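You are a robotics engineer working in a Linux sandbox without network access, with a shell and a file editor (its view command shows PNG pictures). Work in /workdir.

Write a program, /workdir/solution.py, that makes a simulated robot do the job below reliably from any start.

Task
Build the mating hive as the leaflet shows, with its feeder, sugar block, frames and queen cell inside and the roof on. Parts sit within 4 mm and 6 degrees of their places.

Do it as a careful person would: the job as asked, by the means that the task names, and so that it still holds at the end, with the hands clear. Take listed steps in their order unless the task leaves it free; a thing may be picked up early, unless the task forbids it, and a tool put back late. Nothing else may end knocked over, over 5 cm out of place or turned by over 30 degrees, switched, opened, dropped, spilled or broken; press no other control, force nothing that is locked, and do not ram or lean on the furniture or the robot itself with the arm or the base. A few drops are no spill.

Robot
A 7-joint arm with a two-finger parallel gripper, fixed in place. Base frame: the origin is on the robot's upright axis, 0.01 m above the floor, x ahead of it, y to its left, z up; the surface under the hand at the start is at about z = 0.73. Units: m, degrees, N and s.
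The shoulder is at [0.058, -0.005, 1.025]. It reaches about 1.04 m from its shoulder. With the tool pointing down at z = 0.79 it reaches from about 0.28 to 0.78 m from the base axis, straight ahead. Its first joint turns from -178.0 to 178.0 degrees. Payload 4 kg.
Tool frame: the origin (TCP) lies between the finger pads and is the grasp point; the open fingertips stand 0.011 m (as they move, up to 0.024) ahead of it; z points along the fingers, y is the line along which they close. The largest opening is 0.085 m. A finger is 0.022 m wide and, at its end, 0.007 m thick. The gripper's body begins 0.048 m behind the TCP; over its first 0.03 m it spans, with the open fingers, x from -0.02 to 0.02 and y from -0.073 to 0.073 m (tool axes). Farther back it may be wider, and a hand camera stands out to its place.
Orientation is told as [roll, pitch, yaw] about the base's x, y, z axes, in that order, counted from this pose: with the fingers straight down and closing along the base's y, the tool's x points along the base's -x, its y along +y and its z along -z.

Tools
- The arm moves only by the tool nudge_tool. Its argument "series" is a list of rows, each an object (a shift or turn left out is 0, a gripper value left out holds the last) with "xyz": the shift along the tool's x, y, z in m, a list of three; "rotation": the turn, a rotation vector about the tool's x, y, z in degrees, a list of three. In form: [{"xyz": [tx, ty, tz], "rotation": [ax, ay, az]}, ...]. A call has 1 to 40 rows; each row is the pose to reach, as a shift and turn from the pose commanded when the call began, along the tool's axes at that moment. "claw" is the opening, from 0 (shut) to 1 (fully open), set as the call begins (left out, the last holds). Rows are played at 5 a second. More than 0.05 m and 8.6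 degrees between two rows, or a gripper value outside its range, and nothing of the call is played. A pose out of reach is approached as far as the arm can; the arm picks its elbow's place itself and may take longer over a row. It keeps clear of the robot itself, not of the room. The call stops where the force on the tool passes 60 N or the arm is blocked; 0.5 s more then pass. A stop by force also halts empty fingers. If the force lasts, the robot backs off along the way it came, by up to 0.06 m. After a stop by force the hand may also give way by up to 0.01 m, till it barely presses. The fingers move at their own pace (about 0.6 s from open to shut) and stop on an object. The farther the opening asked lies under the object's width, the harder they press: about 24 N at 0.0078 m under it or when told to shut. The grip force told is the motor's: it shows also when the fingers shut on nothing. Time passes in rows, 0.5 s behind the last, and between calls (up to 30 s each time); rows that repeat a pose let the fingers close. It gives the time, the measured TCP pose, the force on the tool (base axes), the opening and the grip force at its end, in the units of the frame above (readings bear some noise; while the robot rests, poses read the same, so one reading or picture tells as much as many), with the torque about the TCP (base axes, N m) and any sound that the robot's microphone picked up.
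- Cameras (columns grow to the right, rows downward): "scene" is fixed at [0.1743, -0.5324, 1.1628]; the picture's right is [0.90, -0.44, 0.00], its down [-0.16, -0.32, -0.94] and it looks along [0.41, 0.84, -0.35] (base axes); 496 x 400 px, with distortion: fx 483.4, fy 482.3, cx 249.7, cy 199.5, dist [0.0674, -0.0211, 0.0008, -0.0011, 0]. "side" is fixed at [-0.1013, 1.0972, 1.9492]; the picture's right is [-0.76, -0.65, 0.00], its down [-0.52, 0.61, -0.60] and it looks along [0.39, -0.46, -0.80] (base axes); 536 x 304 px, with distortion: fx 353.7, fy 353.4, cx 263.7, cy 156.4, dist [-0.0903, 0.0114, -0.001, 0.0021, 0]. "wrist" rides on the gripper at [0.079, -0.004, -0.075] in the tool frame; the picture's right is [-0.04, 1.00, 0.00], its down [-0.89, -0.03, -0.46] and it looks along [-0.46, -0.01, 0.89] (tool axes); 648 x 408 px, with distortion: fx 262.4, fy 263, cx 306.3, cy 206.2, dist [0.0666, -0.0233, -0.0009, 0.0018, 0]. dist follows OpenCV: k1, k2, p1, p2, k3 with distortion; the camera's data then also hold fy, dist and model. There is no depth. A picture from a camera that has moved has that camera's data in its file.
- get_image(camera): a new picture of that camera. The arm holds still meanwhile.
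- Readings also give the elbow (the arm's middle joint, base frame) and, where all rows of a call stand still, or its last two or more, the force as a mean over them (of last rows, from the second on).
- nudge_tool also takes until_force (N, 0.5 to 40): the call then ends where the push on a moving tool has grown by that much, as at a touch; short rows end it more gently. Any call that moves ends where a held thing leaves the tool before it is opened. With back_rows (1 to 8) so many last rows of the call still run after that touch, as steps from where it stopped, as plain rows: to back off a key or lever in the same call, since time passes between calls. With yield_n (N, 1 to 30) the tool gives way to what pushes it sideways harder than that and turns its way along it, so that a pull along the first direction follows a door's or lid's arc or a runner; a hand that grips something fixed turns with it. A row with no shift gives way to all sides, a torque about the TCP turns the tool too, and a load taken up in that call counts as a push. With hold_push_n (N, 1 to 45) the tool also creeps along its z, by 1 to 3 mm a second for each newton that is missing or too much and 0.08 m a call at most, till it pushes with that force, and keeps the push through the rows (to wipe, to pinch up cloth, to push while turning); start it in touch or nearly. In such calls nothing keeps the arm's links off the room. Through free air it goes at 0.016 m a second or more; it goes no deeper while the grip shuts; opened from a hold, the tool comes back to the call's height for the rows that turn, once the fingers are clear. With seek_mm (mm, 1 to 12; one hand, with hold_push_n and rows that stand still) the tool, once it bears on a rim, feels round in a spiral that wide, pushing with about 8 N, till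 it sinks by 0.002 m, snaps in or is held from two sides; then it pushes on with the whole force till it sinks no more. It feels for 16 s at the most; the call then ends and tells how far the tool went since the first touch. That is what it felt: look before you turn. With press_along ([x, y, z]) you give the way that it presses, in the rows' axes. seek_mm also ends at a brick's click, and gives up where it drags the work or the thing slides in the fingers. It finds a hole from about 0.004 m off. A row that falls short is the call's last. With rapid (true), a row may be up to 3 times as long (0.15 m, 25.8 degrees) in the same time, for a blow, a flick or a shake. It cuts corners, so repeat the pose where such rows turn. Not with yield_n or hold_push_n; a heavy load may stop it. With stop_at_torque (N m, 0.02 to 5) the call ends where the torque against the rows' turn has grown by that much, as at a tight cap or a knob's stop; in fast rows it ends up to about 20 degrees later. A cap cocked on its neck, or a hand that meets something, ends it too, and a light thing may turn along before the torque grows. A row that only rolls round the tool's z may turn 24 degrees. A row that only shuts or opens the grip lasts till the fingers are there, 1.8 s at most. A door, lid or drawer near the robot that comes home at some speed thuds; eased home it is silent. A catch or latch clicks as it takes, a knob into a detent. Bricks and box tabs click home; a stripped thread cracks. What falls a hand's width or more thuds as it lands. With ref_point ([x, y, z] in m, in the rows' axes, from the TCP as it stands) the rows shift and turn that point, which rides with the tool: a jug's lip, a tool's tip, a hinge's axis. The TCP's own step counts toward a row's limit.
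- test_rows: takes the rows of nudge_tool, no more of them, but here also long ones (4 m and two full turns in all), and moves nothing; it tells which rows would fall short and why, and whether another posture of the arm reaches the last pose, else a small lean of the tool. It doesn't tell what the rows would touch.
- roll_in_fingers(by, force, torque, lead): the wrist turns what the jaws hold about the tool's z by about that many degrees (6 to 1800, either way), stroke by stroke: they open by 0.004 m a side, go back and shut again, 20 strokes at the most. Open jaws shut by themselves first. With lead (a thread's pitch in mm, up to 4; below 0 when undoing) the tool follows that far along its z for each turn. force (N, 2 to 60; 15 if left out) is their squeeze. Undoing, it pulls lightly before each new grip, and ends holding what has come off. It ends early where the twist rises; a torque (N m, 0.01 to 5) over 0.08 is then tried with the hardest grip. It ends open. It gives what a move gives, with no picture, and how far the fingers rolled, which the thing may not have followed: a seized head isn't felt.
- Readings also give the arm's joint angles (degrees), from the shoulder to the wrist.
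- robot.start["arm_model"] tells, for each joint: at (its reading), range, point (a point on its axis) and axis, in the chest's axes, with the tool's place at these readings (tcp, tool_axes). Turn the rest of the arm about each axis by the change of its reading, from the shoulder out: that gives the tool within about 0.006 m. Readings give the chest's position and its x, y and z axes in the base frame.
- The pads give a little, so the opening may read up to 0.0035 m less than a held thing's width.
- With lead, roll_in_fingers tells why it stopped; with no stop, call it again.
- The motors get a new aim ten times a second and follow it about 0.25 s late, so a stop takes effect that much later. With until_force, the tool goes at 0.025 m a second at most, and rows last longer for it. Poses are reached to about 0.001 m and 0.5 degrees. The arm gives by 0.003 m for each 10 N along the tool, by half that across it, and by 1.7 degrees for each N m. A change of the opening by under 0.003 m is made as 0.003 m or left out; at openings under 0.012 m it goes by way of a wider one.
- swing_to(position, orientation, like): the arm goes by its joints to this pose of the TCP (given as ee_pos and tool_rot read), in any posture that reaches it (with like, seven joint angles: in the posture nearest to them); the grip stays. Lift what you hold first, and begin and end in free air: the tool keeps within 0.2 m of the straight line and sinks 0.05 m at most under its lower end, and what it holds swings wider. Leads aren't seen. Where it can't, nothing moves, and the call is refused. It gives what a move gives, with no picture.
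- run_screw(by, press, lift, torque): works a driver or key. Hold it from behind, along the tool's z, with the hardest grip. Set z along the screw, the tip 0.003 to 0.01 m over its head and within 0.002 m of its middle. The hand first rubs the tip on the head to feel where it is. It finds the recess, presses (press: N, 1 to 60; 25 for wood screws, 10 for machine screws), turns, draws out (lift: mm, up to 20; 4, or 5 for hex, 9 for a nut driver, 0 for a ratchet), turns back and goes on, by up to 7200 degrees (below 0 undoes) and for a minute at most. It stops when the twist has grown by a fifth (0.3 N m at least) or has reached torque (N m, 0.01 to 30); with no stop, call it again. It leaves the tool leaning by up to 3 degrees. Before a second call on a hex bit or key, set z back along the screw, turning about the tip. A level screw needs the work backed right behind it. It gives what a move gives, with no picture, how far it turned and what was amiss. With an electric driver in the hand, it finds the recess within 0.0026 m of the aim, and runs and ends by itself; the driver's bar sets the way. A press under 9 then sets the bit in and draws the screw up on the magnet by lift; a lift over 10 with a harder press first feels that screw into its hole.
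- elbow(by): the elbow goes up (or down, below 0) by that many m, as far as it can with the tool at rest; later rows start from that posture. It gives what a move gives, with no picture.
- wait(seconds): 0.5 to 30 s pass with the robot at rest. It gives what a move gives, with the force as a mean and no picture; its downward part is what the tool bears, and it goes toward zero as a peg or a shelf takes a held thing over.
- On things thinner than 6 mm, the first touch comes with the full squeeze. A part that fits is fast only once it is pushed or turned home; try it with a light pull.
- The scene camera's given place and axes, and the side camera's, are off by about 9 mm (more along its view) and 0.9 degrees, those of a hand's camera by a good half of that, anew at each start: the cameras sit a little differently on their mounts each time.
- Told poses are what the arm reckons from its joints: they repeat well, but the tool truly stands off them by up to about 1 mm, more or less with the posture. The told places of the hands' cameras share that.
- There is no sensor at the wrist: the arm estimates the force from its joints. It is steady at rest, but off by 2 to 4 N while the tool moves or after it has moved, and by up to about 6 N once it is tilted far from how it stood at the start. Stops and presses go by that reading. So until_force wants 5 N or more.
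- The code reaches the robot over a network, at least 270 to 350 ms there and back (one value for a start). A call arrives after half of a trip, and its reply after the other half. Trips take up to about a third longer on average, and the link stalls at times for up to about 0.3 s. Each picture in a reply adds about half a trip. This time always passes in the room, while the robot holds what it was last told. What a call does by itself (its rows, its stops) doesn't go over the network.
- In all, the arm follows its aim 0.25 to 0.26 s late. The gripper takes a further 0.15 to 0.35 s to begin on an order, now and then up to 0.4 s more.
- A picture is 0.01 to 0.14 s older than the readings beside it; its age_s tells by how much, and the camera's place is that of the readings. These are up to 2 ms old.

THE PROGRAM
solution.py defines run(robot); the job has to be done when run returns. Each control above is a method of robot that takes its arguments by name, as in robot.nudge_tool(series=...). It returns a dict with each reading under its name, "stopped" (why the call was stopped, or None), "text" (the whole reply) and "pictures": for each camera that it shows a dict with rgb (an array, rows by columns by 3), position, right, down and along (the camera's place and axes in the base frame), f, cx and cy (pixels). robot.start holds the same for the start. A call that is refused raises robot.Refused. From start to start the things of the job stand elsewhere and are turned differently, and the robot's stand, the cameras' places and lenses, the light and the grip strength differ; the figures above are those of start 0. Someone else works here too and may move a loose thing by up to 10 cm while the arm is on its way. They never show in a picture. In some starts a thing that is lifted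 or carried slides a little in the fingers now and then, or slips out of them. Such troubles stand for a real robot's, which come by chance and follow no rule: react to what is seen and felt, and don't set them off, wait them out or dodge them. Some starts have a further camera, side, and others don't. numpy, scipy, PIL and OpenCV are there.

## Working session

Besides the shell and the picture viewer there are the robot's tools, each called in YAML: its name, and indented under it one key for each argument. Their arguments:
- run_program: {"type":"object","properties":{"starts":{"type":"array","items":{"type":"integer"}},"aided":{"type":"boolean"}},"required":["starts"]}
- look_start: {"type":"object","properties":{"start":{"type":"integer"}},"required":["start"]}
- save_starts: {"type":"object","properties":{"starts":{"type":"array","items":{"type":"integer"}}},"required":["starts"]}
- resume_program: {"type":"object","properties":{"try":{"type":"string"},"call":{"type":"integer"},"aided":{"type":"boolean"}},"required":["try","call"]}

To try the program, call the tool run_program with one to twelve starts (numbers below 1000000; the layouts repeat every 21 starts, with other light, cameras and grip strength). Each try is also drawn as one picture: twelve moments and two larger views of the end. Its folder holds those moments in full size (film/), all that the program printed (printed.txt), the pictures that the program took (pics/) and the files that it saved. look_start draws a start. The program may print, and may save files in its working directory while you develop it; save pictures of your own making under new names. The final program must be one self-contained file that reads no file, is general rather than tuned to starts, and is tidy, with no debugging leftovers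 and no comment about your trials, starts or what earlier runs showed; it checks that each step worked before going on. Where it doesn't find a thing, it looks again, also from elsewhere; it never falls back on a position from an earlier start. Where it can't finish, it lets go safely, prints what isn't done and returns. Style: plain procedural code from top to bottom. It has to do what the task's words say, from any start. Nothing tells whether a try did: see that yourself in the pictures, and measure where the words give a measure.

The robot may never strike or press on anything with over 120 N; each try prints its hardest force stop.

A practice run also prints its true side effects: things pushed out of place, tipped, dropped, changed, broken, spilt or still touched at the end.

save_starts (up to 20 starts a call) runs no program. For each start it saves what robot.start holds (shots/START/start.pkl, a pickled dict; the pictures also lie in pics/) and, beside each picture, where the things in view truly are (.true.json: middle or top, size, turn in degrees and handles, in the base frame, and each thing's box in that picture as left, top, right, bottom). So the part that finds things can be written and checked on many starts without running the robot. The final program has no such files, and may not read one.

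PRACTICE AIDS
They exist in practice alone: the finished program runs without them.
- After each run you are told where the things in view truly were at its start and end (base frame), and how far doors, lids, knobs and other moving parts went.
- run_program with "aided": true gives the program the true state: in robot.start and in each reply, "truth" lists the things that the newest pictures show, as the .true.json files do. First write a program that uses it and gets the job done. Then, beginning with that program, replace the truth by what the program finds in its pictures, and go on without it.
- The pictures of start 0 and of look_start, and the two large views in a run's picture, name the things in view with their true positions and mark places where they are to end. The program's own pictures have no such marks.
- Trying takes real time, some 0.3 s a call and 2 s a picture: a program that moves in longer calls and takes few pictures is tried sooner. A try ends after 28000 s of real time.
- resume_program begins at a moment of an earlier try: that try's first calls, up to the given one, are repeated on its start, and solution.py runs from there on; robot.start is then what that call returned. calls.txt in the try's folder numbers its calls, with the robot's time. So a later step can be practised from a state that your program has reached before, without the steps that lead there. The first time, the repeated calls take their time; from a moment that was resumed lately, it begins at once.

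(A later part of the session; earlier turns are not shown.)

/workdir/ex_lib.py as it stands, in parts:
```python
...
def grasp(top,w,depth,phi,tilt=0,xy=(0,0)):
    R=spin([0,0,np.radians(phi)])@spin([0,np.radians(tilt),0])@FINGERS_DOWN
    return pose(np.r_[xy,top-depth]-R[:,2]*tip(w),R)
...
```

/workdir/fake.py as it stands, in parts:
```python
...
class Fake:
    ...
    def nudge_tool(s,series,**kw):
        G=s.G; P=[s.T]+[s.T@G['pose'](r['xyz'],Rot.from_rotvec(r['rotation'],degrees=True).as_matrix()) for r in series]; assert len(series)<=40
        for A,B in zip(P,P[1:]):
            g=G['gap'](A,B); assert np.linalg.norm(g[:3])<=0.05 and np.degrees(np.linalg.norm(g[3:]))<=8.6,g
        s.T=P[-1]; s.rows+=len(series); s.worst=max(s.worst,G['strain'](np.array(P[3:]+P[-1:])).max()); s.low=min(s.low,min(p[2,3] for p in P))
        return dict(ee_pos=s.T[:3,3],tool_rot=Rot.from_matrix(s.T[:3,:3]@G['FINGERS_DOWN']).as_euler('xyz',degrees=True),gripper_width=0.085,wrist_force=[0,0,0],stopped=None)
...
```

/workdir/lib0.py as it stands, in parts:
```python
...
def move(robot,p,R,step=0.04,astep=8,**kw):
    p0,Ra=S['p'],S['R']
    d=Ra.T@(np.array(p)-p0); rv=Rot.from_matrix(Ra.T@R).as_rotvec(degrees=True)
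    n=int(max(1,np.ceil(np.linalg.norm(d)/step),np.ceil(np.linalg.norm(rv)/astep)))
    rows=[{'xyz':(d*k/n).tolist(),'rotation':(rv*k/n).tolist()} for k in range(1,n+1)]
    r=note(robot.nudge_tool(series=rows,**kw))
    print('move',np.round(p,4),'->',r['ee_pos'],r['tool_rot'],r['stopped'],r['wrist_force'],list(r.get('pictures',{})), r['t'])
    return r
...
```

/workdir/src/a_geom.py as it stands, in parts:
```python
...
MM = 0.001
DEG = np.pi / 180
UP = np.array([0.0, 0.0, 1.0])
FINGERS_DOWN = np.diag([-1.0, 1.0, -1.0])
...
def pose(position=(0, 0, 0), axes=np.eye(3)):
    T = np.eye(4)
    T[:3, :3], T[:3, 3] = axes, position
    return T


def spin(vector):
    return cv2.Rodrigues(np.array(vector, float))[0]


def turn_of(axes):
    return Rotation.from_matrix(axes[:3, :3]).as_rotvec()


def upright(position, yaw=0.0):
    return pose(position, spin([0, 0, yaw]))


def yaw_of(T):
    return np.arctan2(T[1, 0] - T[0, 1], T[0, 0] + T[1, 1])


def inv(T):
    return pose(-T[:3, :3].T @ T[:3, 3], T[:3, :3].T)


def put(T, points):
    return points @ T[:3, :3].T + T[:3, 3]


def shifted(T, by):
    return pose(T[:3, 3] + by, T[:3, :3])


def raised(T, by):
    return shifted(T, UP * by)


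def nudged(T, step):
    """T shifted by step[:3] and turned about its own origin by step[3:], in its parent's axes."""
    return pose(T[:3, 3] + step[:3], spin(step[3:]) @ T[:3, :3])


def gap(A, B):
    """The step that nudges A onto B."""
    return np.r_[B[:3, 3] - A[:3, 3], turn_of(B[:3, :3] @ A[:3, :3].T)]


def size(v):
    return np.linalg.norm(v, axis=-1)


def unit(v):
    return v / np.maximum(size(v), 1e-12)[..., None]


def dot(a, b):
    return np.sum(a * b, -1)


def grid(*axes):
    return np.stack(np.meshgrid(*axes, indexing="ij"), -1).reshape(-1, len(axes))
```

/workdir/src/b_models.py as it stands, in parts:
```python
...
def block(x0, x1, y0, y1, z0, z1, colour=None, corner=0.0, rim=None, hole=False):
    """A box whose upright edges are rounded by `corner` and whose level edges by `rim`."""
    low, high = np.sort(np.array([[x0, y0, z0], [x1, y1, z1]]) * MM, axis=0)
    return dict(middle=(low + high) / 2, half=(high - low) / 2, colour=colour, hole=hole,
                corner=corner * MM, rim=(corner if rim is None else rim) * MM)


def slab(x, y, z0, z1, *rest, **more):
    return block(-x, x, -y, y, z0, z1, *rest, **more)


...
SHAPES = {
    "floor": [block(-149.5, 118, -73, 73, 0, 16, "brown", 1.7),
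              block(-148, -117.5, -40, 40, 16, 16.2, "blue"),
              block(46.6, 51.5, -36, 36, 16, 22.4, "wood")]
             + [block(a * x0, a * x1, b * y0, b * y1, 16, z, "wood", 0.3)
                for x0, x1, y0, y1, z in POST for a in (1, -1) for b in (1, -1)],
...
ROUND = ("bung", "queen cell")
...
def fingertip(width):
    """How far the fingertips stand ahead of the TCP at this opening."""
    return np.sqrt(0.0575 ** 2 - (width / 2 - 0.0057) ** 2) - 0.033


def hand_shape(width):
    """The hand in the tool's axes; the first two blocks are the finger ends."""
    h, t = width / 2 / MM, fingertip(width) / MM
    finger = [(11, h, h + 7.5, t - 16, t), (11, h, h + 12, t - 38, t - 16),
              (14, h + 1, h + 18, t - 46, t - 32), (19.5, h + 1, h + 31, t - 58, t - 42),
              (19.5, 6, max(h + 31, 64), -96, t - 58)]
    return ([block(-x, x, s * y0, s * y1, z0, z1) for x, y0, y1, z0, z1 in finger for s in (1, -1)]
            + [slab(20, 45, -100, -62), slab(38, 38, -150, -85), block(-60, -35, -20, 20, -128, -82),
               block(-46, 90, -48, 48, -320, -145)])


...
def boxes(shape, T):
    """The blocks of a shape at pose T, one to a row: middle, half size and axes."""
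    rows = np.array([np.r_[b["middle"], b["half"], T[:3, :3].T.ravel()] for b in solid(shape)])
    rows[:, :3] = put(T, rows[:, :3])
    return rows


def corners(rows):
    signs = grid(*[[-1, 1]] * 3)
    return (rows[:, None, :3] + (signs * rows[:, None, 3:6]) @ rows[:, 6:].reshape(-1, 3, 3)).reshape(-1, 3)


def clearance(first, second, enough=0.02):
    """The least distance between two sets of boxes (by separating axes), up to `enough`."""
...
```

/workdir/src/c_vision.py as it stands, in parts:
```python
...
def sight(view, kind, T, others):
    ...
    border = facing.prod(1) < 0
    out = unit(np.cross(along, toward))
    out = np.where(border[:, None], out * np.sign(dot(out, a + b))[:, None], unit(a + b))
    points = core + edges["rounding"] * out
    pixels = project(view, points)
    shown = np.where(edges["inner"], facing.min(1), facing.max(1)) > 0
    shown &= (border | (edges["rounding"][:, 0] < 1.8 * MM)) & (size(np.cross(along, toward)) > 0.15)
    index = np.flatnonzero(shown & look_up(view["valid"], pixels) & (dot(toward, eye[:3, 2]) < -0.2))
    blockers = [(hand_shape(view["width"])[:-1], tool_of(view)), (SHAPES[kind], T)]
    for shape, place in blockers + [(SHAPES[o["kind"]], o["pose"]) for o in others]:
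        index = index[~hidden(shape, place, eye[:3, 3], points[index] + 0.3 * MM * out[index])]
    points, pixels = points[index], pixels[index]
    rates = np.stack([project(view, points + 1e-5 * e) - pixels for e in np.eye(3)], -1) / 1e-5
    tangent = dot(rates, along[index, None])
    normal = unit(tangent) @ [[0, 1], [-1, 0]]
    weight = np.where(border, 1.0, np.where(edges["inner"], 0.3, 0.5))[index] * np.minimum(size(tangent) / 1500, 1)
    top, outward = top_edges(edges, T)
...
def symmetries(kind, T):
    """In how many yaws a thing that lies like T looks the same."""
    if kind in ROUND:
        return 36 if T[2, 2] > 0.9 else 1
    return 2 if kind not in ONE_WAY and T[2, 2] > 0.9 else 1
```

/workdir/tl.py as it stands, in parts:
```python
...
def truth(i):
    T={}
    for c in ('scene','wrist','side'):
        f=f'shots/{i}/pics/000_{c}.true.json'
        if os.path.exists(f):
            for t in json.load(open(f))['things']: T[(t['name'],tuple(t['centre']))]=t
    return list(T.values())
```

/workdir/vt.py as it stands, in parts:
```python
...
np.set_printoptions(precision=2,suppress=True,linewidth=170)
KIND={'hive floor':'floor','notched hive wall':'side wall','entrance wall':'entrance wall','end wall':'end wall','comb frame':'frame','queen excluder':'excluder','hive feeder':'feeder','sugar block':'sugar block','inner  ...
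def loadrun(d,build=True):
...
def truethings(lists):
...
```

```bash
cd /workdir; python - <<'E'
import re
s=open('src/b_models.py').read()
s=s.replace('''            + [slab(20, 45, -100, -62), slab(38, 38, -150, -85), block(-60, -35, -20, 20, -128, -82),
               block(-46, 90, -48, 48, -320, -145)])''','''            + [slab(20, 45, -100, -62), slab(38, 38, -150, -85), block(-60, -35, -20, 20, -128, -82),
               block(-46, 90, -48, 48, -320, -145), block(35, 70, -10, 10, -135, -95),
               block(65, 112, -27, 27, -120, -72)])''')
s=s.replace('"""The hand in the tool\'s axes; the first two blocks are the finger ends."""','"""The hand in the tool\'s axes; the last three blocks are the wrist and the camera."""')
open('src/b_models.py','w').write(s)
s=open('src/c_vision.py').read()
s=s.replace('hand_shape(view["width"])[:-1]','hand_shape(view["width"])[:-3]')
open('src/c_vision.py','w').write(s)
E
cat > src/d_motion.py <<'E'


# ---------------------------------------------------------------- what is known

NOW = {}  # the arm, the camera's mount, the table's height, the thing in the hand
THINGS = []  # each with its kind and pose; "seat" in the floor's axes once built in, "grip" in the tool's while held


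class Trouble(Exception):
    """A step didn't work out."""


def all_of(kind):
    return [thing for thing in THINGS if thing["kind"] == kind]


def all_but(*some):
    return [thing for thing in THINGS if not any(thing is one for one in some)]


def boxes_of(things):
    """The boxes that the hand has to keep clear of: the table and these things."""
    rows = [boxes([slab(3000, 3000, -50, 0)], pose(UP * NOW["table"]))]
    for thing in things:
        rows.append(boxes(SHAPES[thing["kind"]], thing["pose"]))
        if thing["kind"] == "leaflet":
            rows[-1][:, 3:6] += 0.012
    return np.concatenate(rows)


def moved_boxes(rows, T):
    return np.c_[put(T, rows[:, :3]), rows[:, 3:6], (rows[:, 6:].reshape(-1, 3) @ T[:3, :3].T).reshape(-1, 9)]


def carried(width, kind=None, grip=None):
    """The boxes of the hand and of what it holds, in the tool's axes."""
    return np.concatenate([boxes(hand_shape(width), np.eye(4))] + ([boxes(SHAPES[kind], grip)] if kind else []))


def load():
    held = NOW["held"]
    return carried(NOW["width"], held["kind"], held["grip"]) if held else carried(NOW["width"])


def room_along(way, rows, obstacles):
    return min(clearance(moved_boxes(rows, T), obstacles) for T in way)


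# ---------------------------------------------------------------- ways of the arm

SHOULDER = np.array([0.06, 0.0, 1.025])
UPPER_ARM, FOREARM, HAND = 0.4208, 0.3143, 0.3095
FULL_OPENING = 0.085
HEADROOM = 0.16


def posture(T):
    """With the elbow up: the distance from shoulder to wrist, and the wrist's twist, bend and roll."""
    reach = T[..., :3, 3] - HAND * T[..., :3, 2] - SHOULDER
    stretch, ahead, aside = size(reach), unit(reach), unit(np.cross(UP, reach))
    level = np.clip((stretch ** 2 + FOREARM ** 2 - UPPER_ARM ** 2) / (2 * stretch * FOREARM), -1, 1)[..., None]
    forearm = ahead * level + np.cross(aside, ahead) * np.sqrt(1 - level ** 2)
    hinge = unit(np.cross(forearm, T[..., :3, 2]))
    return (stretch, np.arccos(np.clip(dot(hinge, aside), -1, 1)),
            np.arccos(np.clip(dot(forearm, T[..., :3, 2]), -1, 1)),
            np.arctan2(dot(hinge, T[..., :3, 0]), -dot(hinge, T[..., :3, 1])))


def strain(T):
    """0 where the arm is at ease with this tool pose, above 1 where it can't take it."""
    stretch, twist, bend, roll = posture(T)
    return np.max([0 * stretch, (stretch - 0.68) / 0.042, (0.42 - stretch) / 0.08, (twist / DEG - 70) / 40,
                   (bend / DEG - 100) / 16, (35 - bend / DEG) / 17, (np.abs(roll) / DEG - 135) / 33], axis=0)


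def polar(T):
    """A tool pose as bearing, radius, height, lean (about two axes) and roll; at roll 0 the camera is outward."""
    out = T[:2, 3] - SHOULDER[:2]
    bearing = np.arctan2(out[1], out[0])
    axes = spin([0, 0, -bearing]) @ T[:3, :3]
    lean = unit(np.cross(axes[:, 2], UP)) * np.arccos(np.clip(-axes[2, 2], -1, 1))
    roll = yaw_of(spin(-lean) @ axes @ FINGERS_DOWN) % (2 * np.pi) - np.pi
    return np.r_[bearing, size(out), T[2, 3], lean[:2], roll]


def from_polar(bearing, radius, height, sway=0.0, lean=0.0, roll=0.0):
    return pose([SHOULDER[0] + radius * np.cos(bearing), SHOULDER[1] + radius * np.sin(bearing), height],
                spin([0, 0, bearing]) @ spin([sway, lean, 0]) @ spin([0, 0, roll + np.pi]) @ FINGERS_DOWN)


def eased(T):
    """T, leaning in or out about the TCP by as little as the arm needs to take it."""
    if strain(T) < 0.95:
        return T
    angles, across = np.arange(-50, 51), unit(np.cross(UP, T[:3, 3] - SHOULDER))
    options = np.tile(T, (len(angles), 1, 1))
    options[:, :3, :3] = Rotation.from_rotvec(np.outer(angles * DEG, across)).as_matrix() @ T[:3, :3]
    return options[np.argmin(np.abs(angles) + 1000 * np.maximum(strain(options) - 0.95, 0))]


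def depth_under(T, rows):
    """How far the lowest of these boxes hangs below the height at which things are carried."""
    return NOW["table"] + HEADROOM - put(T, corners(rows))[:, 2].min()


def way_out(T, rows, along=UP):
    """The way from T in a straight line to the height at which things are carried."""
    way = [T]
    while (depth := depth_under(way[-1], rows)) > MM:
        way.append(eased(shifted(T, way[-1][:3, 3] - T[:3, 3] + along * min(depth / along[2], 0.02))))
    return way


def way_across(A, B, rows):
    """A way round the robot from A to B, above the things on the table; None if there is none."""
    first, last, obstacles = polar(A), polar(B), boxes_of(all_but(NOW["held"]))
    height = max(first[2], last[2])
    detours = [[]] + [[np.r_[end[0], radius, height + rise, 0, 0, end[5]] for end in (first, last)]
                      for radius, rise in ((0.52, 0.0), (0.45, 0.1))]
    least = min(0.015, room_along([A, B], rows, obstacles) - 3 * MM)
    for detour in detours:
        stops, way = [first] + detour + [last], []
        for a, b in zip(stops, stops[1:]):
            count = 1 + int(np.max(np.abs(b - a) / [4 * DEG, 0.03, 0.03, 6 * DEG, 6 * DEG, 8 * DEG]))
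            way += [from_polar(*between) for between in np.linspace(a, b, count + 1)[1:]]
        way = [eased(raised(T, max(depth_under(T, rows), 0))) for T in way[:-1]] + [B]
        steady = np.abs(np.diff(posture(np.array([A] + way))[3])).max() < 1
        if steady and strain(np.array(way[:-1] or way)).max() < 1.1 and room_along(way, rows, obstacles) > least:
            return way
    return None


# ---------------------------------------------------------------- moving the arm

def note(reply):
    axes = Rotation.from_euler("xyz", reply["tool_rot"], degrees=True).as_matrix() @ FINGERS_DOWN
    NOW.update(tool=pose(reply["ee_pos"], axes), width=reply["gripper_width"], joints=reply["joint angles"],
               force=np.array(reply["wrist_force"]), stopped=reply["stopped"])
    if NOW.get("held"):
        NOW["held"]["pose"] = NOW["tool"] @ NOW["held"]["grip"]


def play(robot, poses, **options):
    """One call of the arm through these tool poses; keeps track of the pose that is commanded."""
    start = NOW["aim"]
    steps = [inv(start) @ T for T in poses]
    note(robot.nudge_tool(series=[dict(xyz=T[:3, 3].tolist(), rotation=(turn_of(T) / DEG).tolist())
                                  for T in steps], **options))
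    miss = gap(poses[-1], NOW["tool"])
    if not NOW["stopped"] and size(miss[:3]) < 0.008 and size(miss[3:]) < 3 * DEG:
        NOW["aim"] = poses[-1]
        return True
    NOW["aim"] = NOW["tool"]
    if "row's line" in (NOW["stopped"] or ""):
        way = gap(start, poses[-1])
        NOW["aim"] = nudged(start, way * dot(gap(start, NOW["tool"])[:3], way[:3]) / max(dot(way[:3], way[:3]), 1e-9))
    return False


def glide(robot, poses, pace=0.03, turn=6.0, **options):
    """Go through these tool poses, by `pace` metres and `turn` degrees a row at most; False if stopped."""
    poses = [NOW["aim"]] + list(poses)
    legs = [gap(A, B) for A, B in zip(poses, poses[1:])]
    marks = np.r_[0, np.cumsum([max(size(g[:3]) / pace, size(g[3:]) / DEG / turn, 1e-6) for g in legs])]
    calls = int(marks[-1] // 37) + 1
    for call in range(calls):
        length = marks[-1] / calls
        speeds = np.ones(int(np.ceil(length)))
        if pace > 0.005 and length > 2:
            speeds = np.r_[0.4, speeds[1:], 0.6, 0.25]
        rows = []
        for mark in length * (call + np.cumsum(speeds) / speeds.sum()):
            k = min(np.searchsorted(marks, mark), len(legs)) - 1
            rows.append(nudged(poses[k], legs[k] * (mark - marks[k]) / (marks[k + 1] - marks[k])))
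        if not play(robot, rows, **options):
            return False
    return True


def set_opening(robot, width):
    play(robot, [NOW["aim"]], claw=float(np.clip(width / FULL_OPENING, 0, 1)))
E
cat > src/e_plan.py <<'E'


# ---------------------------------------------------------------- the leaflet's steps and the grips (mm)

STEPS = [("feeder", 76.0, 0, 16), ("sugar block", 76.0, 0, 19),
         ("end wall", 104.85, 0, 16), ("entrance wall", -104.85, 0, 16),
         ("side wall", 0, 59.95, 16), ("side wall", 0, -59.95, 16),
         ("frame", -74.8, 0, 28.1), ("frame", -38.8, 0, 28.1), ("frame", -2.9, 0, 28.1),
         ("excluder", 28.0, 0, 28.1), ("cover", 0, 0, 116),
         ("bung", 71.8, 0, 116.4), ("queen cell", -57.2, 0, 94.5), ("roof", 0, 0, 103)]
GATES = {  # the height of a part's foot over the floor's as it meets the hive
    "feeder": 22.4, "sugar block": 74, "end wall": 122, "entrance wall": 122, "side wall": 122, "frame": 116,
    "excluder": 116, "cover": 122, "bung": 122, "queen cell": 122, "roof": 122}


def grip_on(heading, width, low, top, x=0.0, y=0.0, play=7.0, ledge=100.0, cost=0.0):
    """A pinch along `heading` (degrees) on the stretch from `low` to `top`, over a ledge of that half width."""
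    return dict(heading=heading * DEG, width=width * MM, low=low * MM, top=top * MM, place=np.array([x, y]) * MM,
                play=play * MM, ledge=ledge * MM, cost=cost)


GRIPS = {
    "feeder": [grip_on(0, 47.2, 32, 58)],
    "sugar block": [grip_on(0, 37, 57, 72), grip_on(90, 72, 57, 72, play=6, cost=2)],
    "end wall": [grip_on(0, 9.2, 79, 100)],
    "entrance wall": [grip_on(0, 9.2, 79, 100)],
    "side wall": [grip_on(90, 9.4, 68, 95), grip_on(0, 50.4, 91, 100, x=-3.9, play=3, ledge=4.7, cost=5)],
    "frame": [grip_on(0, 18.2, 73.6, 92)],
    "excluder": [grip_on(0, 12.4, 73.6, 92)],
    "cover": [grip_on(0, 50.2, 7.5, 22), grip_on(90, 13.6, 7.5, 22)],
    "bung": [grip_on(heading, 33.8, 7.5, 20) for heading in range(0, 180, 30)],
    "queen cell": [grip_on(heading, 21, 29, 42) for heading in range(0, 180, 30)],
    "roof": [grip_on(90, 18.8, 43, 65), grip_on(0, 78.2, 43, 65, play=3.4, cost=1)],
}
RELEASE = 3 * MM


@functools.cache
def grasps(kind):
    """Tool poses in a part's axes, tilted about the line along which the fingers close."""
    found = []
    for grip, flip, tilt in itertools.product(GRIPS[kind], (0, np.pi), np.arange(-50, 51, 5) * DEG):
        axes = spin([0, 0, grip["heading"] + flip + np.pi / 2]) @ spin([0, tilt, 0]) @ FINGERS_DOWN
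        middle = np.r_[grip["place"], (grip["low"] + grip["top"]) / 2]
        tip = grip["low"] + min(0.011 * abs(np.sin(tilt)), grip["ledge"] * abs(np.tan(tilt)))
        ahead = (middle[2] - tip) / np.cos(tilt) - fingertip(grip["width"])
        tool = pose(middle + ahead * axes[:, 2], axes)
        hand = boxes(hand_shape(grip["width"] + 2 * RELEASE), tool)
        if clearance(hand, boxes(SHAPES[kind], np.eye(4))) > 0.5 * MM:
            found.append(dict(grip, tool=tool, cost=grip["cost"] + abs(tilt) / (12 * DEG) + (tilt / (30 * DEG)) ** 2))
    return found


def turned_places(kind, T):
    """The poses in which a part fills the place T equally well."""
    count = 12 if kind in ROUND else symmetries(kind, T)
    return [T @ upright([0, 0, 0], 2 * np.pi * k / count) for k in range(count)]


def effort(tools, lifts):
    """What it costs the arm to take these tool poses and to lift them straight up."""
    worst = np.max([strain(tools + np.outer([0, 0, lift, 0], [0, 0, 0, 1])) for lift in (0, lifts)], axis=0)
    return np.where(worst < 0.95, 3 * worst ** 2, np.inf)


def tightness(way, width, obstacles):
    """What it costs that the hand passes close to other things on this way."""
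    room = room_along(way, carried(width), obstacles)
    return np.inf if room < MM else 4 * max(1 - room / (8 * MM), 0)


def approach(T, width):
    """The way of the empty hand along its own axis to T, from above the things on the table."""
    return way_out(T, carried(width), -T[:3, 2])[::-1]


def pick_cost(thing, grasp):
    tool, opening = thing["pose"] @ grasp["tool"], grasp["width"] + 2 * grasp["play"]
    obstacles = boxes_of(all_but(thing))
    lift = way_out(tool, carried(grasp["width"], thing["kind"], inv(grasp["tool"])))
    return tightness(approach(tool, opening), opening, obstacles) + tightness(lift, grasp["width"], obstacles)


def place_cost(thing, grasp, place):
    lift = way_out(place @ grasp["tool"], carried(grasp["width"], thing["kind"], inv(grasp["tool"])))
    return tightness(lift, grasp["width"] + 2 * RELEASE, boxes_of(all_but(thing)))


def best_move(thing, places, depth, limit=np.inf):
    """The cheapest (cost, grasp, place) that takes a thing to one of these places, sunk by `depth`; or None."""
    options = grasps(thing["kind"])
    tools, places = np.array([g["tool"] for g in options]), np.array(places)
    costs = (np.array([g["cost"] for g in options]) + effort(thing["pose"] @ tools, 0.03)
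             + effort(places[:, None] @ tools, depth + 0.006))
    best, picks = None, {}
    for p, g in zip(*np.unravel_index(np.argsort(costs, axis=None), costs.shape)):
        if not costs[p, g] < limit:
            break
        if g not in picks:
            picks[g] = pick_cost(thing, options[g])
        cost = costs[p, g] + picks[g]
        if cost < limit and (cost := cost + place_cost(thing, options[g], places[p])) < limit:
            best, limit = (cost, options[g], places[p]), cost
    return best
E
cat > p1.py <<'E'
exec(open('vt.py').read())
def world(st):
    THINGS[:]=truethings([tl.truth(st)]); fl=all_of('floor')[0]; NOW.update(table=fl['pose'][2,3],held=None)
    for t in all_of('leaflet'): t['pose']=t['pose']@pose([0,-0.0965+0.074,0.1328],spin([60.1*DEG,0,0]))
    return fl
def dry(st,fl):
    out=[]
    for kind,x,y,z in STEPS:
        seat=pose(np.array([x,y,z])*MM); c=[(best_move(t,turned_places(kind,fl['pose']@seat),(GATES[kind]-z)*MM),t) for t in all_of(kind) if 'seat' not in t]
        if not c: out.append(kind[:4]+' ??'); continue
        ok=[m for m in c if m[0]]
        if ok:
            m,t=min(ok,key=lambda m:m[0][0]); G=m[1]['tool']; out.append('%s %2.0f/%2.0f%s'%(kind[:4],m[0],np.degrees(np.arccos(-G[2,2])),'*' if m[1]['width']!=GRIPS[kind][0]['width'] else ' '))
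        else:
            t=c[0][1]; tools=np.array([g['tool'] for g in grasps(kind)]); P=np.array(turned_places(kind,fl['pose']@seat))
            out.append('%s XXX%s%s'%(kind[:4],'p' if np.isinf(effort(t['pose']@tools,0.03).min()) else '-','q' if np.isinf(effort(P[:,None]@tools,(GATES[kind]-z)*MM+.006).min()) else '-'))
        t['seat']=seat; t['pose']=fl['pose']@seat
    return out
if __name__=='__main__':
  for st in range(21):
    t0=time.time(); fl=world(st); print(st,'L' if all_of('leaflet') else '-',' | '.join(dry(st,fl)),'%.0fs'%(time.time()-t0))
E
python p1.py
```

```text
0 - feed  0/ 0  | suga  3/ 0  | end   2/ 0  | entr  4/20  | side  2/15  | side  3/15  | fram  5/15  | fram  5/10  | fram  5/ 5  | excl  3/ 0  | cove  3/ 5  | bung  3/ 0  | quee  4/10  | roof  5/40  3s
1 - feed  0/ 0  | suga  3/ 0  | end   4/15  | entr  0/ 0  | side  2/10  | side  3/25  | fram  4/ 5  | fram  4/ 0  | fram  4/ 0  | excl  3/ 0  | cove  0/ 0  | bung  9/ 5  | quee  4/10  | roof  1/ 5  3s
2 - feed  0/ 0  | suga  3/ 0  | end   2/ 0  | entr  0/ 0  | side  1/ 5  | side  5/20  | fram  3/ 0  | fram  4/ 5  | fram  5/10  | excl  3/ 0  | cove  0/ 0  | bung  8/ 0  | quee  3/ 0  | roof  3/20  3s
3 - feed  0/ 0  | suga  3/ 0  | end   2/ 0  | entr  0/ 0  | side  0/ 0  | side  3/20  | fram  3/ 0  | fram  4/ 5  | fram  4/ 5  | excl  3/ 0  | cove  0/ 0* | bung  3/ 0  | quee  4/ 5  | roof  1/10  3s
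4 - feed  0/ 0  | suga  3/ 0  | end   2/ 0  | entr  0/ 0  | side  0/ 0  | side  6/ 0* | fram  3/ 0  | fram  4/ 0  | fram  4/ 0  | excl  3/ 0  | cove  0/ 0  | bung  3/ 0  | quee  3/ 0  | roof  2/20  3s
5 - feed  1/ 5  | suga XXX-- | end   4/10  | entr  2/15  | side  7/20* | side  9/30* | fram  4/10  | fram  5/10  | fram  5/10  | excl  4/10  | cove XXX-- | bung  9/10  | quee  4/10  | roof XXX-- 1s
6 - feed  0/ 0  | suga  3/ 5  | end   2/ 0  | entr  0/ 0  | side  0/ 0  | side  2/10  | fram  3/ 0  | fram  4/ 0  | fram  4/ 0  | excl  3/ 0  | cove  0/ 0  | bung  9/ 0  | quee  5/15  | roof  6/40  3s
7 - feed  0/ 0  | suga  3/ 0  | end   4/15  | entr  1/ 5  | side XXX-- | side XXX-- | fram  4/10  | fram  4/ 5  | fram  5/ 5  | excl  3/ 0  | cove  0/ 0  | bung  3/ 0  | quee  3/ 0  | roof  2/10* 2s
8 - feed XXX-- | suga  4/10  | end   2/ 0  | entr  2/10  | side  5/15  | side  8/25* | fram  4/ 5  | fram  4/ 0  | fram  4/ 0  | excl  3/ 0  | cove  0/ 0  | bung  9/ 0  | quee  3/ 0  | roof  0/ 0  4s
9 - feed XXXp- | suga  3/ 0  | end   3/ 5  | entr  0/ 0  | side  3/10  | side  2/15  | fram  3/ 0  | fram  3/ 0  | fram  4/ 0  | excl  3/ 0  | cove  0/ 0  | bung  8/ 0  | quee  3/ 0  | roof  3/25  3s
10 - feed  0/ 0  | suga  3/ 0  | end   2/ 0  | entr  1/ 5  | side XXX-- | side  4/30  | fram  3/ 0  | fram  4/ 0  | fram  4/ 0  | excl  3/ 0  | cove  0/ 0* | bung  8/ 0  | quee XXX-- | roof XXX-- 2s
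11 - feed  0/ 0  | suga  3/ 0  | end   2/ 0  | entr XXX-q | side XXX-- | side XXX-- | fram XXX-q | fram XXX-q | fram XXX-q | excl  4/ 0  | cove  1/ 5* | bung  8/ 0  | quee  5/15  | roof XXX-- 2s
12 - feed  0/ 0  | suga  3/ 0  | end   2/ 0  | entr  1/ 5  | side  3/10  | side  7/20* | fram  3/ 0  | fram  4/ 0  | fram  4/ 0  | excl  3/ 0  | cove  1/ 0  | bung  8/ 0  | quee  4/ 0  | roof  2/15  3s
13 - feed XXXp- | suga  3/ 0  | end   3/ 5  | entr  0/ 0  | side  5/15  | side  7/35  | fram  3/ 0  | fram  4/ 0  | fram  4/ 0  | excl  3/ 0  | cove  0/ 0  | bung  3/ 0  | quee  3/ 0  | roof  6/40  3s
14 - feed  1/10  | suga  3/ 5  | end   2/ 0  | entr  7/25  | side  0/ 0  | side  3/10  | fram  4/ 0  | fram  3/ 0  | fram  4/ 0  | excl  3/ 0  | cove  1/ 0  | bung  8/ 0  | quee  4/ 0  | roof  5/30* 2s
15 - feed  0/ 5  | suga  4/ 5  | end   4/10  | entr  2/15  | side  7/20* | side  8/25* | fram  4/10  | fram  4/10  | fram  5/10  | excl  4/10  | cove  3/ 5  | bung  4/ 5  | quee  4/10  | roof XXX-- 1s
16 - feed  1/ 5  | suga  3/ 0  | end   2/ 0  | entr  0/ 0  | side  0/ 0  | side  0/ 0  | fram  3/ 0  | fram  4/ 0  | fram  4/ 0  | excl  3/ 0  | cove  1/ 5* | bung  3/ 5  | quee  6/20  | roof  6/30* 2s
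17 - feed  0/ 0  | suga  4/10  | end   2/ 0  | entr  0/ 0  | side  0/ 0  | side  1/ 0  | fram  3/ 0  | fram  4/ 0  | fram  4/ 0  | excl  3/ 0  | cove  0/ 0  | bung  9/ 5  | quee  3/ 0  | roof  2/15* 2s
18 - feed  1/ 0  | suga  3/ 0  | end   2/ 0  | entr  3/10  | side  7/15* | side  8/25* | fram  4/ 5  | fram  4/ 0  | fram  4/ 0  | excl  3/ 0  | cove  0/ 0  | bung  8/ 0  | quee  3/ 0  | roof  0/ 0  2s
19 - feed  0/ 0  | suga  3/ 0  | end   3/ 5  | entr  2/15  | side  7/20* | side  9/30* | fram  5/10  | fram  5/10  | fram  5/10  | excl  4/ 5  | cove  1/ 5  | bung  3/ 0  | quee  4/10  | roof  3/25  2s
20 - feed  0/ 0  | suga  3/ 0  | end   2/ 0  | entr  0/ 0  | side  4/ 5  | side XXX-- | fram  3/ 0  | fram  4/ 0  | fram  4/ 0  | excl  3/ 0  | cove  0/ 0  | bung  3/ 0  | quee  5/ 5  | roof 10/30* 1s
```

```bash
cd /workdir; cat > p2.py <<'E'
__name__='x'; exec(open('p1.py').read())
for k in GRIPS: print(k,len(grasps(k)),end='; ')
print()
def why(st,kindw):
    fl=world(st)
    for kind,x,y,z in STEPS:
        seat=pose(np.array([x,y,z])*MM); ts=[t for t in all_of(kind) if 'seat' not in t]
        if kind==kindw:
          for t in ts:
            o=grasps(kind); tools=np.array([g['tool'] for g in o]); P=np.array(turned_places(kind,fl['pose']@seat))
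            a=effort(t['pose']@tools,0.03); b=effort(P[:,None]@tools,(GATES[kind]-z)*MM+.006)
            nm=lambda g:'%d/%d/%d'%(g['width']*1e3,np.degrees(polar(t['pose']@g['tool'])[4]),np.degrees(polar(t['pose']@g['tool'])[5]))
            print(st,kind,'r %.2f -> %.2f'%(polar(t['pose']@tools[0])[1],polar(P[0]@tools[0])[1]),'pick',np.isfinite(a).sum(),[nm(g) for g,c in zip(o,a) if np.isfinite(c)][:8],'place',np.isfinite(b).sum(1),'both',[(nm(o[g]),pick_cost(t,o[g]),place_cost(t,o[g],P[p])) for p,g in zip(*np.nonzero(np.isfinite(a+b)))][:4])
        t=ts[0]; t['seat']=seat; t['pose']=fl['pose']@seat
for a in [(5,'roof'),(5,'cover'),(5,'sugar block'),(7,'side wall'),(8,'feeder'),(10,'queen cell'),(10,'side wall'),(10,'roof'),(15,'roof'),(20,'side wall')]: why(*a)
E
python p2.py
```

```text
feeder 42; sugar block 84; end wall 42; entrance wall 42; side wall 84; frame 42; excluder 42; cover 84; bung 84; queen cell 84; roof 84; 
5 roof r 0.92 -> 0.70 pick 4 ['78/-48/-164', '78/-43/-164', '78/-43/15', '78/-48/15'] place [6 6] both []
5 cover r 0.69 -> 0.72 pick 38 ['50/-36/-156', '50/-27/-156', '50/-22/-156', '50/-18/-156', '50/-13/-156', '50/-9/-156', '50/-4/-156', '50/0/-156'] place [6] both []
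5 sugar block r 0.86 -> 0.72 pick 2 ['37/-36/136', '37/-36/-43'] place [5 5] both []
7 side wall r 0.78 -> 0.71 pick 24 ['9/-15/63', '9/-17/63', '9/-19/63', '9/-21/63', '9/-21/-116', '9/-19/-116', '9/-17/-116', '9/-15/-116'] place [5] both []
7 side wall r 0.82 -> 0.71 pick 12 ['50/-22/-25', '50/-27/-25', '50/-31/-25', '50/-36/-25', '50/-40/-25', '50/-45/-25', '50/-45/154', '50/-40/154'] place [5] both []
7 side wall r 0.82 -> 0.59 pick 12 ['50/-22/-25', '50/-27/-25', '50/-31/-25', '50/-36/-25', '50/-40/-25', '50/-45/-25', '50/-45/154', '50/-40/154'] place [49] both []
8 feeder r 0.34 -> 0.45 pick 31 ['47/-11/-103', '47/-10/-103', '47/-9/-104', '47/-8/-104', '47/-1/-105', '47/0/-105', '47/1/-105', '47/2/-105'] place [42 42] both [('47/-11/-103', inf, inf), ('47/-10/-103', np.float64(5.9718083086695986), inf), ('47/-9/-104', np.float64(0.7336921431338634), inf), ('47/-8/-104', np.float64(0.7336921431338528), inf)]
10 queen cell r 0.76 -> 0.62 pick 22 ['21/-17/-110', '21/-15/-110', '21/-14/-110', '21/-12/-110', '21/-12/69', '21/-14/69', '21/-15/69', '21/-17/69'] place [49 54 54 49 54 54 49 54 54 49 54 54] both [('21/-13/-21', inf, np.float64(3.090234976082734)), ('21/-18/-21', inf, np.float64(3.0945739725052066)), ('21/-23/-21', inf, np.float64(3.1000958548456667)), ('21/-27/-21', inf, np.float64(3.1067585982454444))]
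10 side wall r 0.70 -> 0.69 pick 44 ['9/0/57', '9/-2/57', '9/-5/58', '9/-7/58', '9/-10/58', '9/-13/58', '9/-15/58', '9/-18/58'] place [6] both []
10 side wall r 0.76 -> 0.69 pick 30 ['9/-11/63', '9/-13/63', '9/-15/63', '9/-17/63', '9/-19/64', '9/-21/64', '9/-21/-115', '9/-19/-115'] place [6] both []
10 side wall r 0.76 -> 0.57 pick 30 ['9/-11/63', '9/-13/63', '9/-15/63', '9/-17/63', '9/-19/64', '9/-21/64', '9/-21/-115', '9/-19/-115'] place [50] both [('9/-11/63', 0, 0), ('9/-13/63', 0, 0), ('9/-15/63', 0, 0), ('9/-17/63', 0, 0)]
10 roof r 0.88 -> 0.63 pick 6 ['78/-43/167', '78/-39/167', '78/-34/167', '78/-34/-12', '78/-39/-12', '78/-43/-12'] place [51 51] both []
15 roof r 0.80 -> 0.70 pick 10 ['18/-14/13', '18/-19/13', '18/-24/13', '18/-29/13', '18/-33/14', '18/-33/-165', '18/-29/-166', '18/-24/-166'] place [6 6] both []
20 side wall r 0.70 -> 0.67 pick 32 ['9/0/83', '9/0/83', '9/0/83', '9/-1/83', '9/-1/83', '9/-2/83', '9/-2/83', '9/-3/83'] place [32] both [('9/0/83', 0, 0), ('9/0/83', 0, 0), ('9/0/83', 0, 0), ('9/-1/83', np.float64(0.05704194182806077), 0)]
20 side wall r 0.74 -> 0.67 pick 5 ['50/-9/-6', '50/-14/-6', '50/-19/-6', '50/-24/-6', '50/-29/-6'] place [32] both []
20 side wall r 0.74 -> 0.55 pick 5 ['50/-9/-6', '50/-14/-6', '50/-19/-6', '50/-24/-6', '50/-29/-6'] place [51] both []
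```

```bash
cd /workdir; cat > src/e_plan.py <<'E'


# ---------------------------------------------------------------- the leaflet's steps and the grips (mm)

STEPS = [("feeder", 76.0, 0, 16), ("sugar block", 76.0, 0, 19),
         ("end wall", 104.85, 0, 16), ("entrance wall", -104.85, 0, 16),
         ("side wall", 0, 59.95, 16), ("side wall", 0, -59.95, 16),
         ("frame", -74.8, 0, 28.1), ("frame", -38.8, 0, 28.1), ("frame", -2.9, 0, 28.1),
         ("excluder", 28.0, 0, 28.1), ("cover", 0, 0, 116),
         ("bung", 71.8, 0, 116.4), ("queen cell", -57.2, 0, 94.5), ("roof", 0, 0, 103)]
GATES = {"feeder": 22.4, "sugar block": 74, "frame": 116, "excluder": 116}  # where a part meets the hive, if not at 122
GUIDES = {"sugar block": "feeder", "frame": "side wall", "excluder": "side wall", "bung": "cover", "queen cell": "cover"}
SLOTS = {"side wall": [(0, 60), (0, 105)], "end wall": [(-100, -50), (-20, -50)],
         "entrance wall": [(-100, -50), (-20, -50)], "frame": [(-60, -50), (20, -50), (100, -50)], "excluder": [(60, -50)]}


def grip_on(heading, width, low, top, x=0.0, y=0.0, play=7.0, ledge=100.0, tilt=50, cost=0.0):
    """A pinch along `heading` (degrees) on the stretch from `low` to `top`, over a ledge of that half width."""
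    return dict(heading=heading * DEG, width=width * MM, low=low * MM, top=top * MM, place=np.array([x, y]) * MM,
                play=play * MM, ledge=ledge * MM, tilt=tilt, cost=cost)


GRIPS = {
    "feeder": [grip_on(0, 47.2, 32, 58)]
              + [grip_on(90, 2.9, 42, 58, y=side * 41.15, tilt=30, cost=8) for side in (1, -1)],
    "sugar block": [grip_on(0, 37, 57, 72), grip_on(90, 72, 57, 72, play=6, cost=2),
                    grip_on(0, 37, 45, 72, cost=-1), grip_on(90, 72, 45, 72, play=6)],
    "end wall": [grip_on(0, 9.2, 79, 100)],
    "entrance wall": [grip_on(0, 9.2, 79, 100)],
    "side wall": [grip_on(90, 9.4, 68, 95), grip_on(0, 50.4, 91, 100, x=-3.9, play=3, ledge=4.7, tilt=40, cost=5)],
    "frame": [grip_on(0, 18.2, 73.6, 92)],
    "excluder": [grip_on(0, 12.4, 73.6, 92)],
    "cover": [grip_on(0, 50.2, 7.5, 22), grip_on(90, 13.6, 7.5, 22)],
    "bung": [grip_on(heading, 33.8, 7.5, 20) for heading in range(0, 180, 30)],
    "queen cell": [grip_on(heading, 21, 29, 42) for heading in range(0, 180, 30)],
    "roof": [grip_on(90, 18.8, 43, 65), grip_on(0, 78.2, 43, 65, play=3.4, cost=1)],
}
RELEASE = 3 * MM


@functools.cache
def grasps(kind):
    """Tool poses in a part's axes, tilted about the line along which the fingers close."""
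    found = []
    for grip, flip in itertools.product(GRIPS[kind], (0, np.pi)):
        for tilt in np.arange(-grip["tilt"], grip["tilt"] + 1, 5) * DEG:
            axes = spin([0, 0, grip["heading"] + flip + np.pi / 2]) @ spin([0, tilt, 0]) @ FINGERS_DOWN
            middle = np.r_[grip["place"], (grip["low"] + grip["top"]) / 2]
            tip = grip["low"] + min(0.011 * abs(np.sin(tilt)), grip["ledge"] * abs(np.tan(tilt)))
            ahead = (middle[2] - tip) / np.cos(tilt) - fingertip(grip["width"])
            found.append(dict(grip, tool=pose(middle + ahead * axes[:, 2], axes),
                              cost=grip["cost"] + abs(tilt) / (12 * DEG) + (tilt / (30 * DEG)) ** 2))
    return found


# ---------------------------------------------------------------- choosing grips and places

def place_on(base, seat, gate=0.0):
    """A place for a part: its pose in the axes of `base` (None: on the table), and how deep it sinks into it."""
    return dict(base=base, seat=seat, gate=gate)


def pose_of(place):
    return place["base"]["pose"] @ place["seat"] if place["base"] else place["seat"]


def hive_places(step, both_ways=False):
    """The places of a step's part in the hive, one for each way round that it may sit."""
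    kind, *position = step
    count = 12 if kind in ROUND else 2 if both_ways else symmetries(kind, np.eye(4))
    return [place_on(all_of("floor")[0], upright(np.array(position) * MM, 2 * np.pi * k / count),
                     (GATES.get(kind, 122) - position[2]) * MM) for k in range(count)]


def effort(tools, lift):
    """What it costs the arm to take these tool poses and to lift them straight up."""
    worst = np.maximum(strain(tools), strain(tools + np.outer([0, 0, lift, 0], [0, 0, 0, 1])))
    return np.where(worst < 0.95, 3 * worst ** 2, np.inf)


def tightness(way, width, obstacles):
    """What it costs that the hand passes close to other things on this way."""
    room = room_along(way, carried(width), obstacles)
    return np.inf if room < MM else 4 * max(1 - room / (8 * MM), 0)


def approach(T, width):
    """The way of the empty hand along its own axis to T, from above the things on the table."""
    return way_out(T, carried(width), -T[:3, 2])[::-1]


def pick_cost(thing, T, grasp):
    tool, opening = T @ grasp["tool"], grasp["width"] + 2 * grasp["play"]
    obstacles = boxes_of(all_but(thing))
    lift = way_out(tool, carried(grasp["width"], thing["kind"], inv(grasp["tool"])))
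    return tightness(approach(tool, opening), opening, obstacles) + tightness(lift, grasp["width"], obstacles)


def place_cost(thing, T, grasp):
    lift = way_out(T @ grasp["tool"], carried(grasp["width"], thing["kind"], inv(grasp["tool"])))
    return tightness(lift, grasp["width"] + 2 * RELEASE, boxes_of(all_but(thing)))


def efforts_at(kind, places):
    """The arm's effort for each place (rows) and each grasp (columns)."""
    tools = np.array([grasp["tool"] for grasp in grasps(kind)])
    return effort(np.array([pose_of(p) for p in places])[:, None] @ tools, max(p["gate"] for p in places) + 0.008)


def best_move(thing, origin, places):
    """The cheapest way to take a thing from its place `origin` to one of these places; None if there is none."""
    options, start = grasps(thing["kind"]), pose_of(origin)
    costs = [g["cost"] for g in options] + efforts_at(thing["kind"], [origin]) + efforts_at(thing["kind"], places)
    best, limit, picks = None, np.inf, {}
    for p, g in zip(*np.unravel_index(np.argsort(costs, axis=None), costs.shape)):
        if not costs[p, g] < limit:
            break
        if g not in picks:
            picks[g] = pick_cost(thing, start, options[g])
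        cost = costs[p, g] + picks[g]
        if cost < limit and (cost := cost + place_cost(thing, pose_of(places[p]), options[g])) < limit:
            best, limit = dict(thing=thing, grasp=options[g], origin=origin, place=places[p], cost=cost), cost
    return best


def origin_of(thing):
    """The place where a thing is now."""
    for base, gate in [(t, 0.0215) for t in all_of("stand")] + [(t, 0.006) for t in all_of("plug block")] + [
            (t, 0.106) for t in all_of("floor")]:
        seat, bottom = inv(base["pose"]) @ thing["pose"], SHAPES[base["kind"]][0]
        if (np.abs(seat[:2, 3] - bottom["middle"][:2]) < bottom["half"][:2]).all() and seat[2, 3] > 4 * MM:
            return place_on(base, seat, gate)
    return place_on(None, thing["pose"], 0.01)


def on_table(points):
    """Whether each set of points lies where the table is known to be."""
    return (points[..., :2] @ NOW["table edges"][:, :2].T + NOW["table edges"][:, 2] < 0).all((-1, -2))


def parking_places(thing):
    """Places where a part could be put down for a new grip."""
    kind = thing["kind"]
    if kind in SLOTS:
        places = [place_on(stand, upright(np.array([x, y, 8]) * MM, yaw), 0.0215)
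                  for stand in all_of("stand") for x, y in SLOTS[kind] for yaw in (0, np.pi)]
        return places + [p for step in STEPS if step[0] == kind == "side wall" for p in hive_places(step, True)]
    foot = 0.6 * corners(boxes(SHAPES[kind][:1], np.eye(4)))
    yaws = [0] if kind in ROUND else np.arange(0, 360 / symmetries(kind, np.eye(4)), 22.5) * DEG
    spots = grid(np.arange(-0.9, 0.9, 0.025), np.arange(-0.9, 0.9, 0.025), [NOW["table"]])
    spots = np.array([upright(spot, yaw) for spot in spots[on_table(spots[:, None])] for yaw in yaws])
    return [place_on(None, T, 0.01) for T in spots[on_table(foot @ spots[:, :3, :3].swapaxes(1, 2) + spots[:, None, :3, 3])]]


def is_free(thing, place):
    """Whether a thing has room at this place."""
    around = [t for t in all_but(thing, place["base"]) if not (place["base"] and "seat" in t and t["kind"] != thing["kind"])]
    room = clearance(boxes(SHAPES[thing["kind"]], pose_of(place)), boxes_of(around)[1:])
    return room > (2 * MM if place["base"] else 0.018)


def best_parking(thing, places):
    """A move that puts a thing down where a new grip can take it on to one of these places; None if there is none."""
    kind, origin, spots = thing["kind"], origin_of(thing), parking_places(thing)
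    if not spots:
        return None
    there = [g["cost"] for g in grasps(kind)] + efforts_at(kind, spots)
    costs = (there + efforts_at(kind, [origin])).min(1) + (there + efforts_at(kind, places).min(0)).min(1)
    free = (spots[k] for k in np.argsort(costs) if costs[k] < np.inf and is_free(thing, spots[k]))
    plans = []
    for spot in itertools.islice(free, 0, 90, 1 if kind in SLOTS else 3):
        if (first := best_move(thing, origin, [spot])) and (second := best_move(thing, spot, places)):
            plans.append(dict(first, cost=first["cost"] + second["cost"] + 10, parking=True))
        if len(plans) == 4:
            break
    return min(plans, key=lambda move: move["cost"], default=None)


def next_move(step):
    """The next move that brings a part of this step to its place; None if there is none."""
    loose, places = [t for t in all_of(step[0]) if "seat" not in t], hive_places(step)
    moves = [best_move(thing, origin_of(thing), places) for thing in loose]
    if not any(moves):
        moves = [best_parking(thing, places) for thing in loose]
    return min(filter(None, moves), key=lambda move: move["cost"], default=None)


def steps_in_order():
    """The leaflet's steps, of the two side walls the farther one first."""
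    steps = list(STEPS)
    steps[4:6] = sorted(steps[4:6], key=lambda step: -size(pose_of(hive_places(step)[0])[:3, 3] - SHOULDER))
    return steps
E
cat > p1.py <<'E'
exec(open('vt.py').read())
LEAF={}
for d in glob.glob('runs/0*_start*'):
    try: L=pickle.load(open(d+'/log.pkl','rb'))
    except Exception: continue
    if isinstance(L[0],tuple): LEAF.setdefault(int(d.split('start')[1])%21,[]).extend(t for l in L for t in l[2].get('truth') or [] if t['name'] in('leaflet','hive parts stand','plug block'))
def world(st):
    T=truethings([tl.truth(st)]); THINGS[:]=T+[t for t in truethings([LEAF.get(st%21)]) if t['kind'] not in [o['kind'] for o in T]][:3]; fl=all_of('floor')[0]; NOW.update(table=fl['pose'][2,3],held=None)
    for t in all_of('leaflet'): t['pose']=t['pose']@pose([0,-0.0965+0.074,0.1328],spin([60.1*DEG,0,0]))
    P=np.concatenate([corners(boxes(SHAPES[t['kind']][:1],t['pose'])) for t in THINGS if t['kind']!='leaflet']); NOW['table edges']=ConvexHull(P[:,:2]).equations
    return fl
def dry(st,fl):
    out=[]
    for step in steps_in_order():
        kind=step[0]; s=kind[:4]
        if not all_of(kind): continue
        for k in range(3):
            m=next_move(step)
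            if not m: s+=' XXX'; t=[t for t in all_of(kind) if 'seat' not in t][0]; P=hive_places(step)[0]; break
            t=m['thing']; P=m['place']; G=m['grasp']['tool']; s+=' %.0f/%.0f%s'%(m['cost'],np.degrees(np.arccos(-G[2,2])),'*' if m['grasp']['width']!=GRIPS[kind][0]['width'] else '')
            t['pose']=pose_of(P)
            if not m.get('parking'): break
            s+=' P'+(P['base'] or {'kind':'t'})['kind'][0]
        t['seat']=P['seat']; t['pose']=pose_of(P); out.append(s)
    return out
if __name__=='__main__':
  for st in map(int,sys.argv[1:] or range(21)):
    t0=time.time(); fl=world(st); print(st,'L' if all_of('leaflet') else '-',' | '.join(o for o in dry(st,fl) if 'X' in o or 'P' in o or '*' in o or int(o.split()[1].split('/')[0])>6),'%.0fs'%(time.time()-t0))
E
python p1.py
```

```text
0 L bung 9/0 6s
1 L bung 9/5 7s
2 - bung 8/0 7s
3 L cove 0/0* | bung 8/0 7s
4 L side 6/0* | bung 9/0 6s
5 - suga 22/45 Pt 4/10 | side 8/20* | side 10/25* | cove 12/5 Pt 1/10 | bung 9/10 | roof XXX 6s
6 L bung 9/0 5s
7 L side 28/35 Pf 6/15* | side 25/30* Ps 6/35 | bung 8/0 | roof 2/10* 6s
8 - feed 17/35 Pt 0/0 | side 8/25* | bung 9/0 8s
9 L feed 20/15* Pt 0/0 | bung 8/0 7s
10 L side 17/5 Pf 6/10* | cove 0/0* | bung 8/0 | quee 11/10 | roof 16/40* Pt 0/0 4s
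11 L entr XXX | side XXX | side XXX | fram XXX | fram XXX | fram XXX | cove 1/5* | bung 8/0 | roof 17/40* Pt 1/10 5s
12 - bung 8/0 6s
13 L feed 15/25* | side 7/35 | bung 8/0 7s
14 - entr 7/25 | bung 8/0 | roof 5/30* 4s
15 - side 7/20* | side 9/20* | roof 14/20 Pt 2/10* 4s
16 - cove 1/5* | roof 5/30* 4s
17 - bung 9/5 | roof 2/15* 4s
18 - side 7/15* | side 8/25* | bung 8/0 5s
19 - side 7/20* | side 10/25* 5s
20 - side 17/15* Pf 0/0 | roof 9/30* 3s
```

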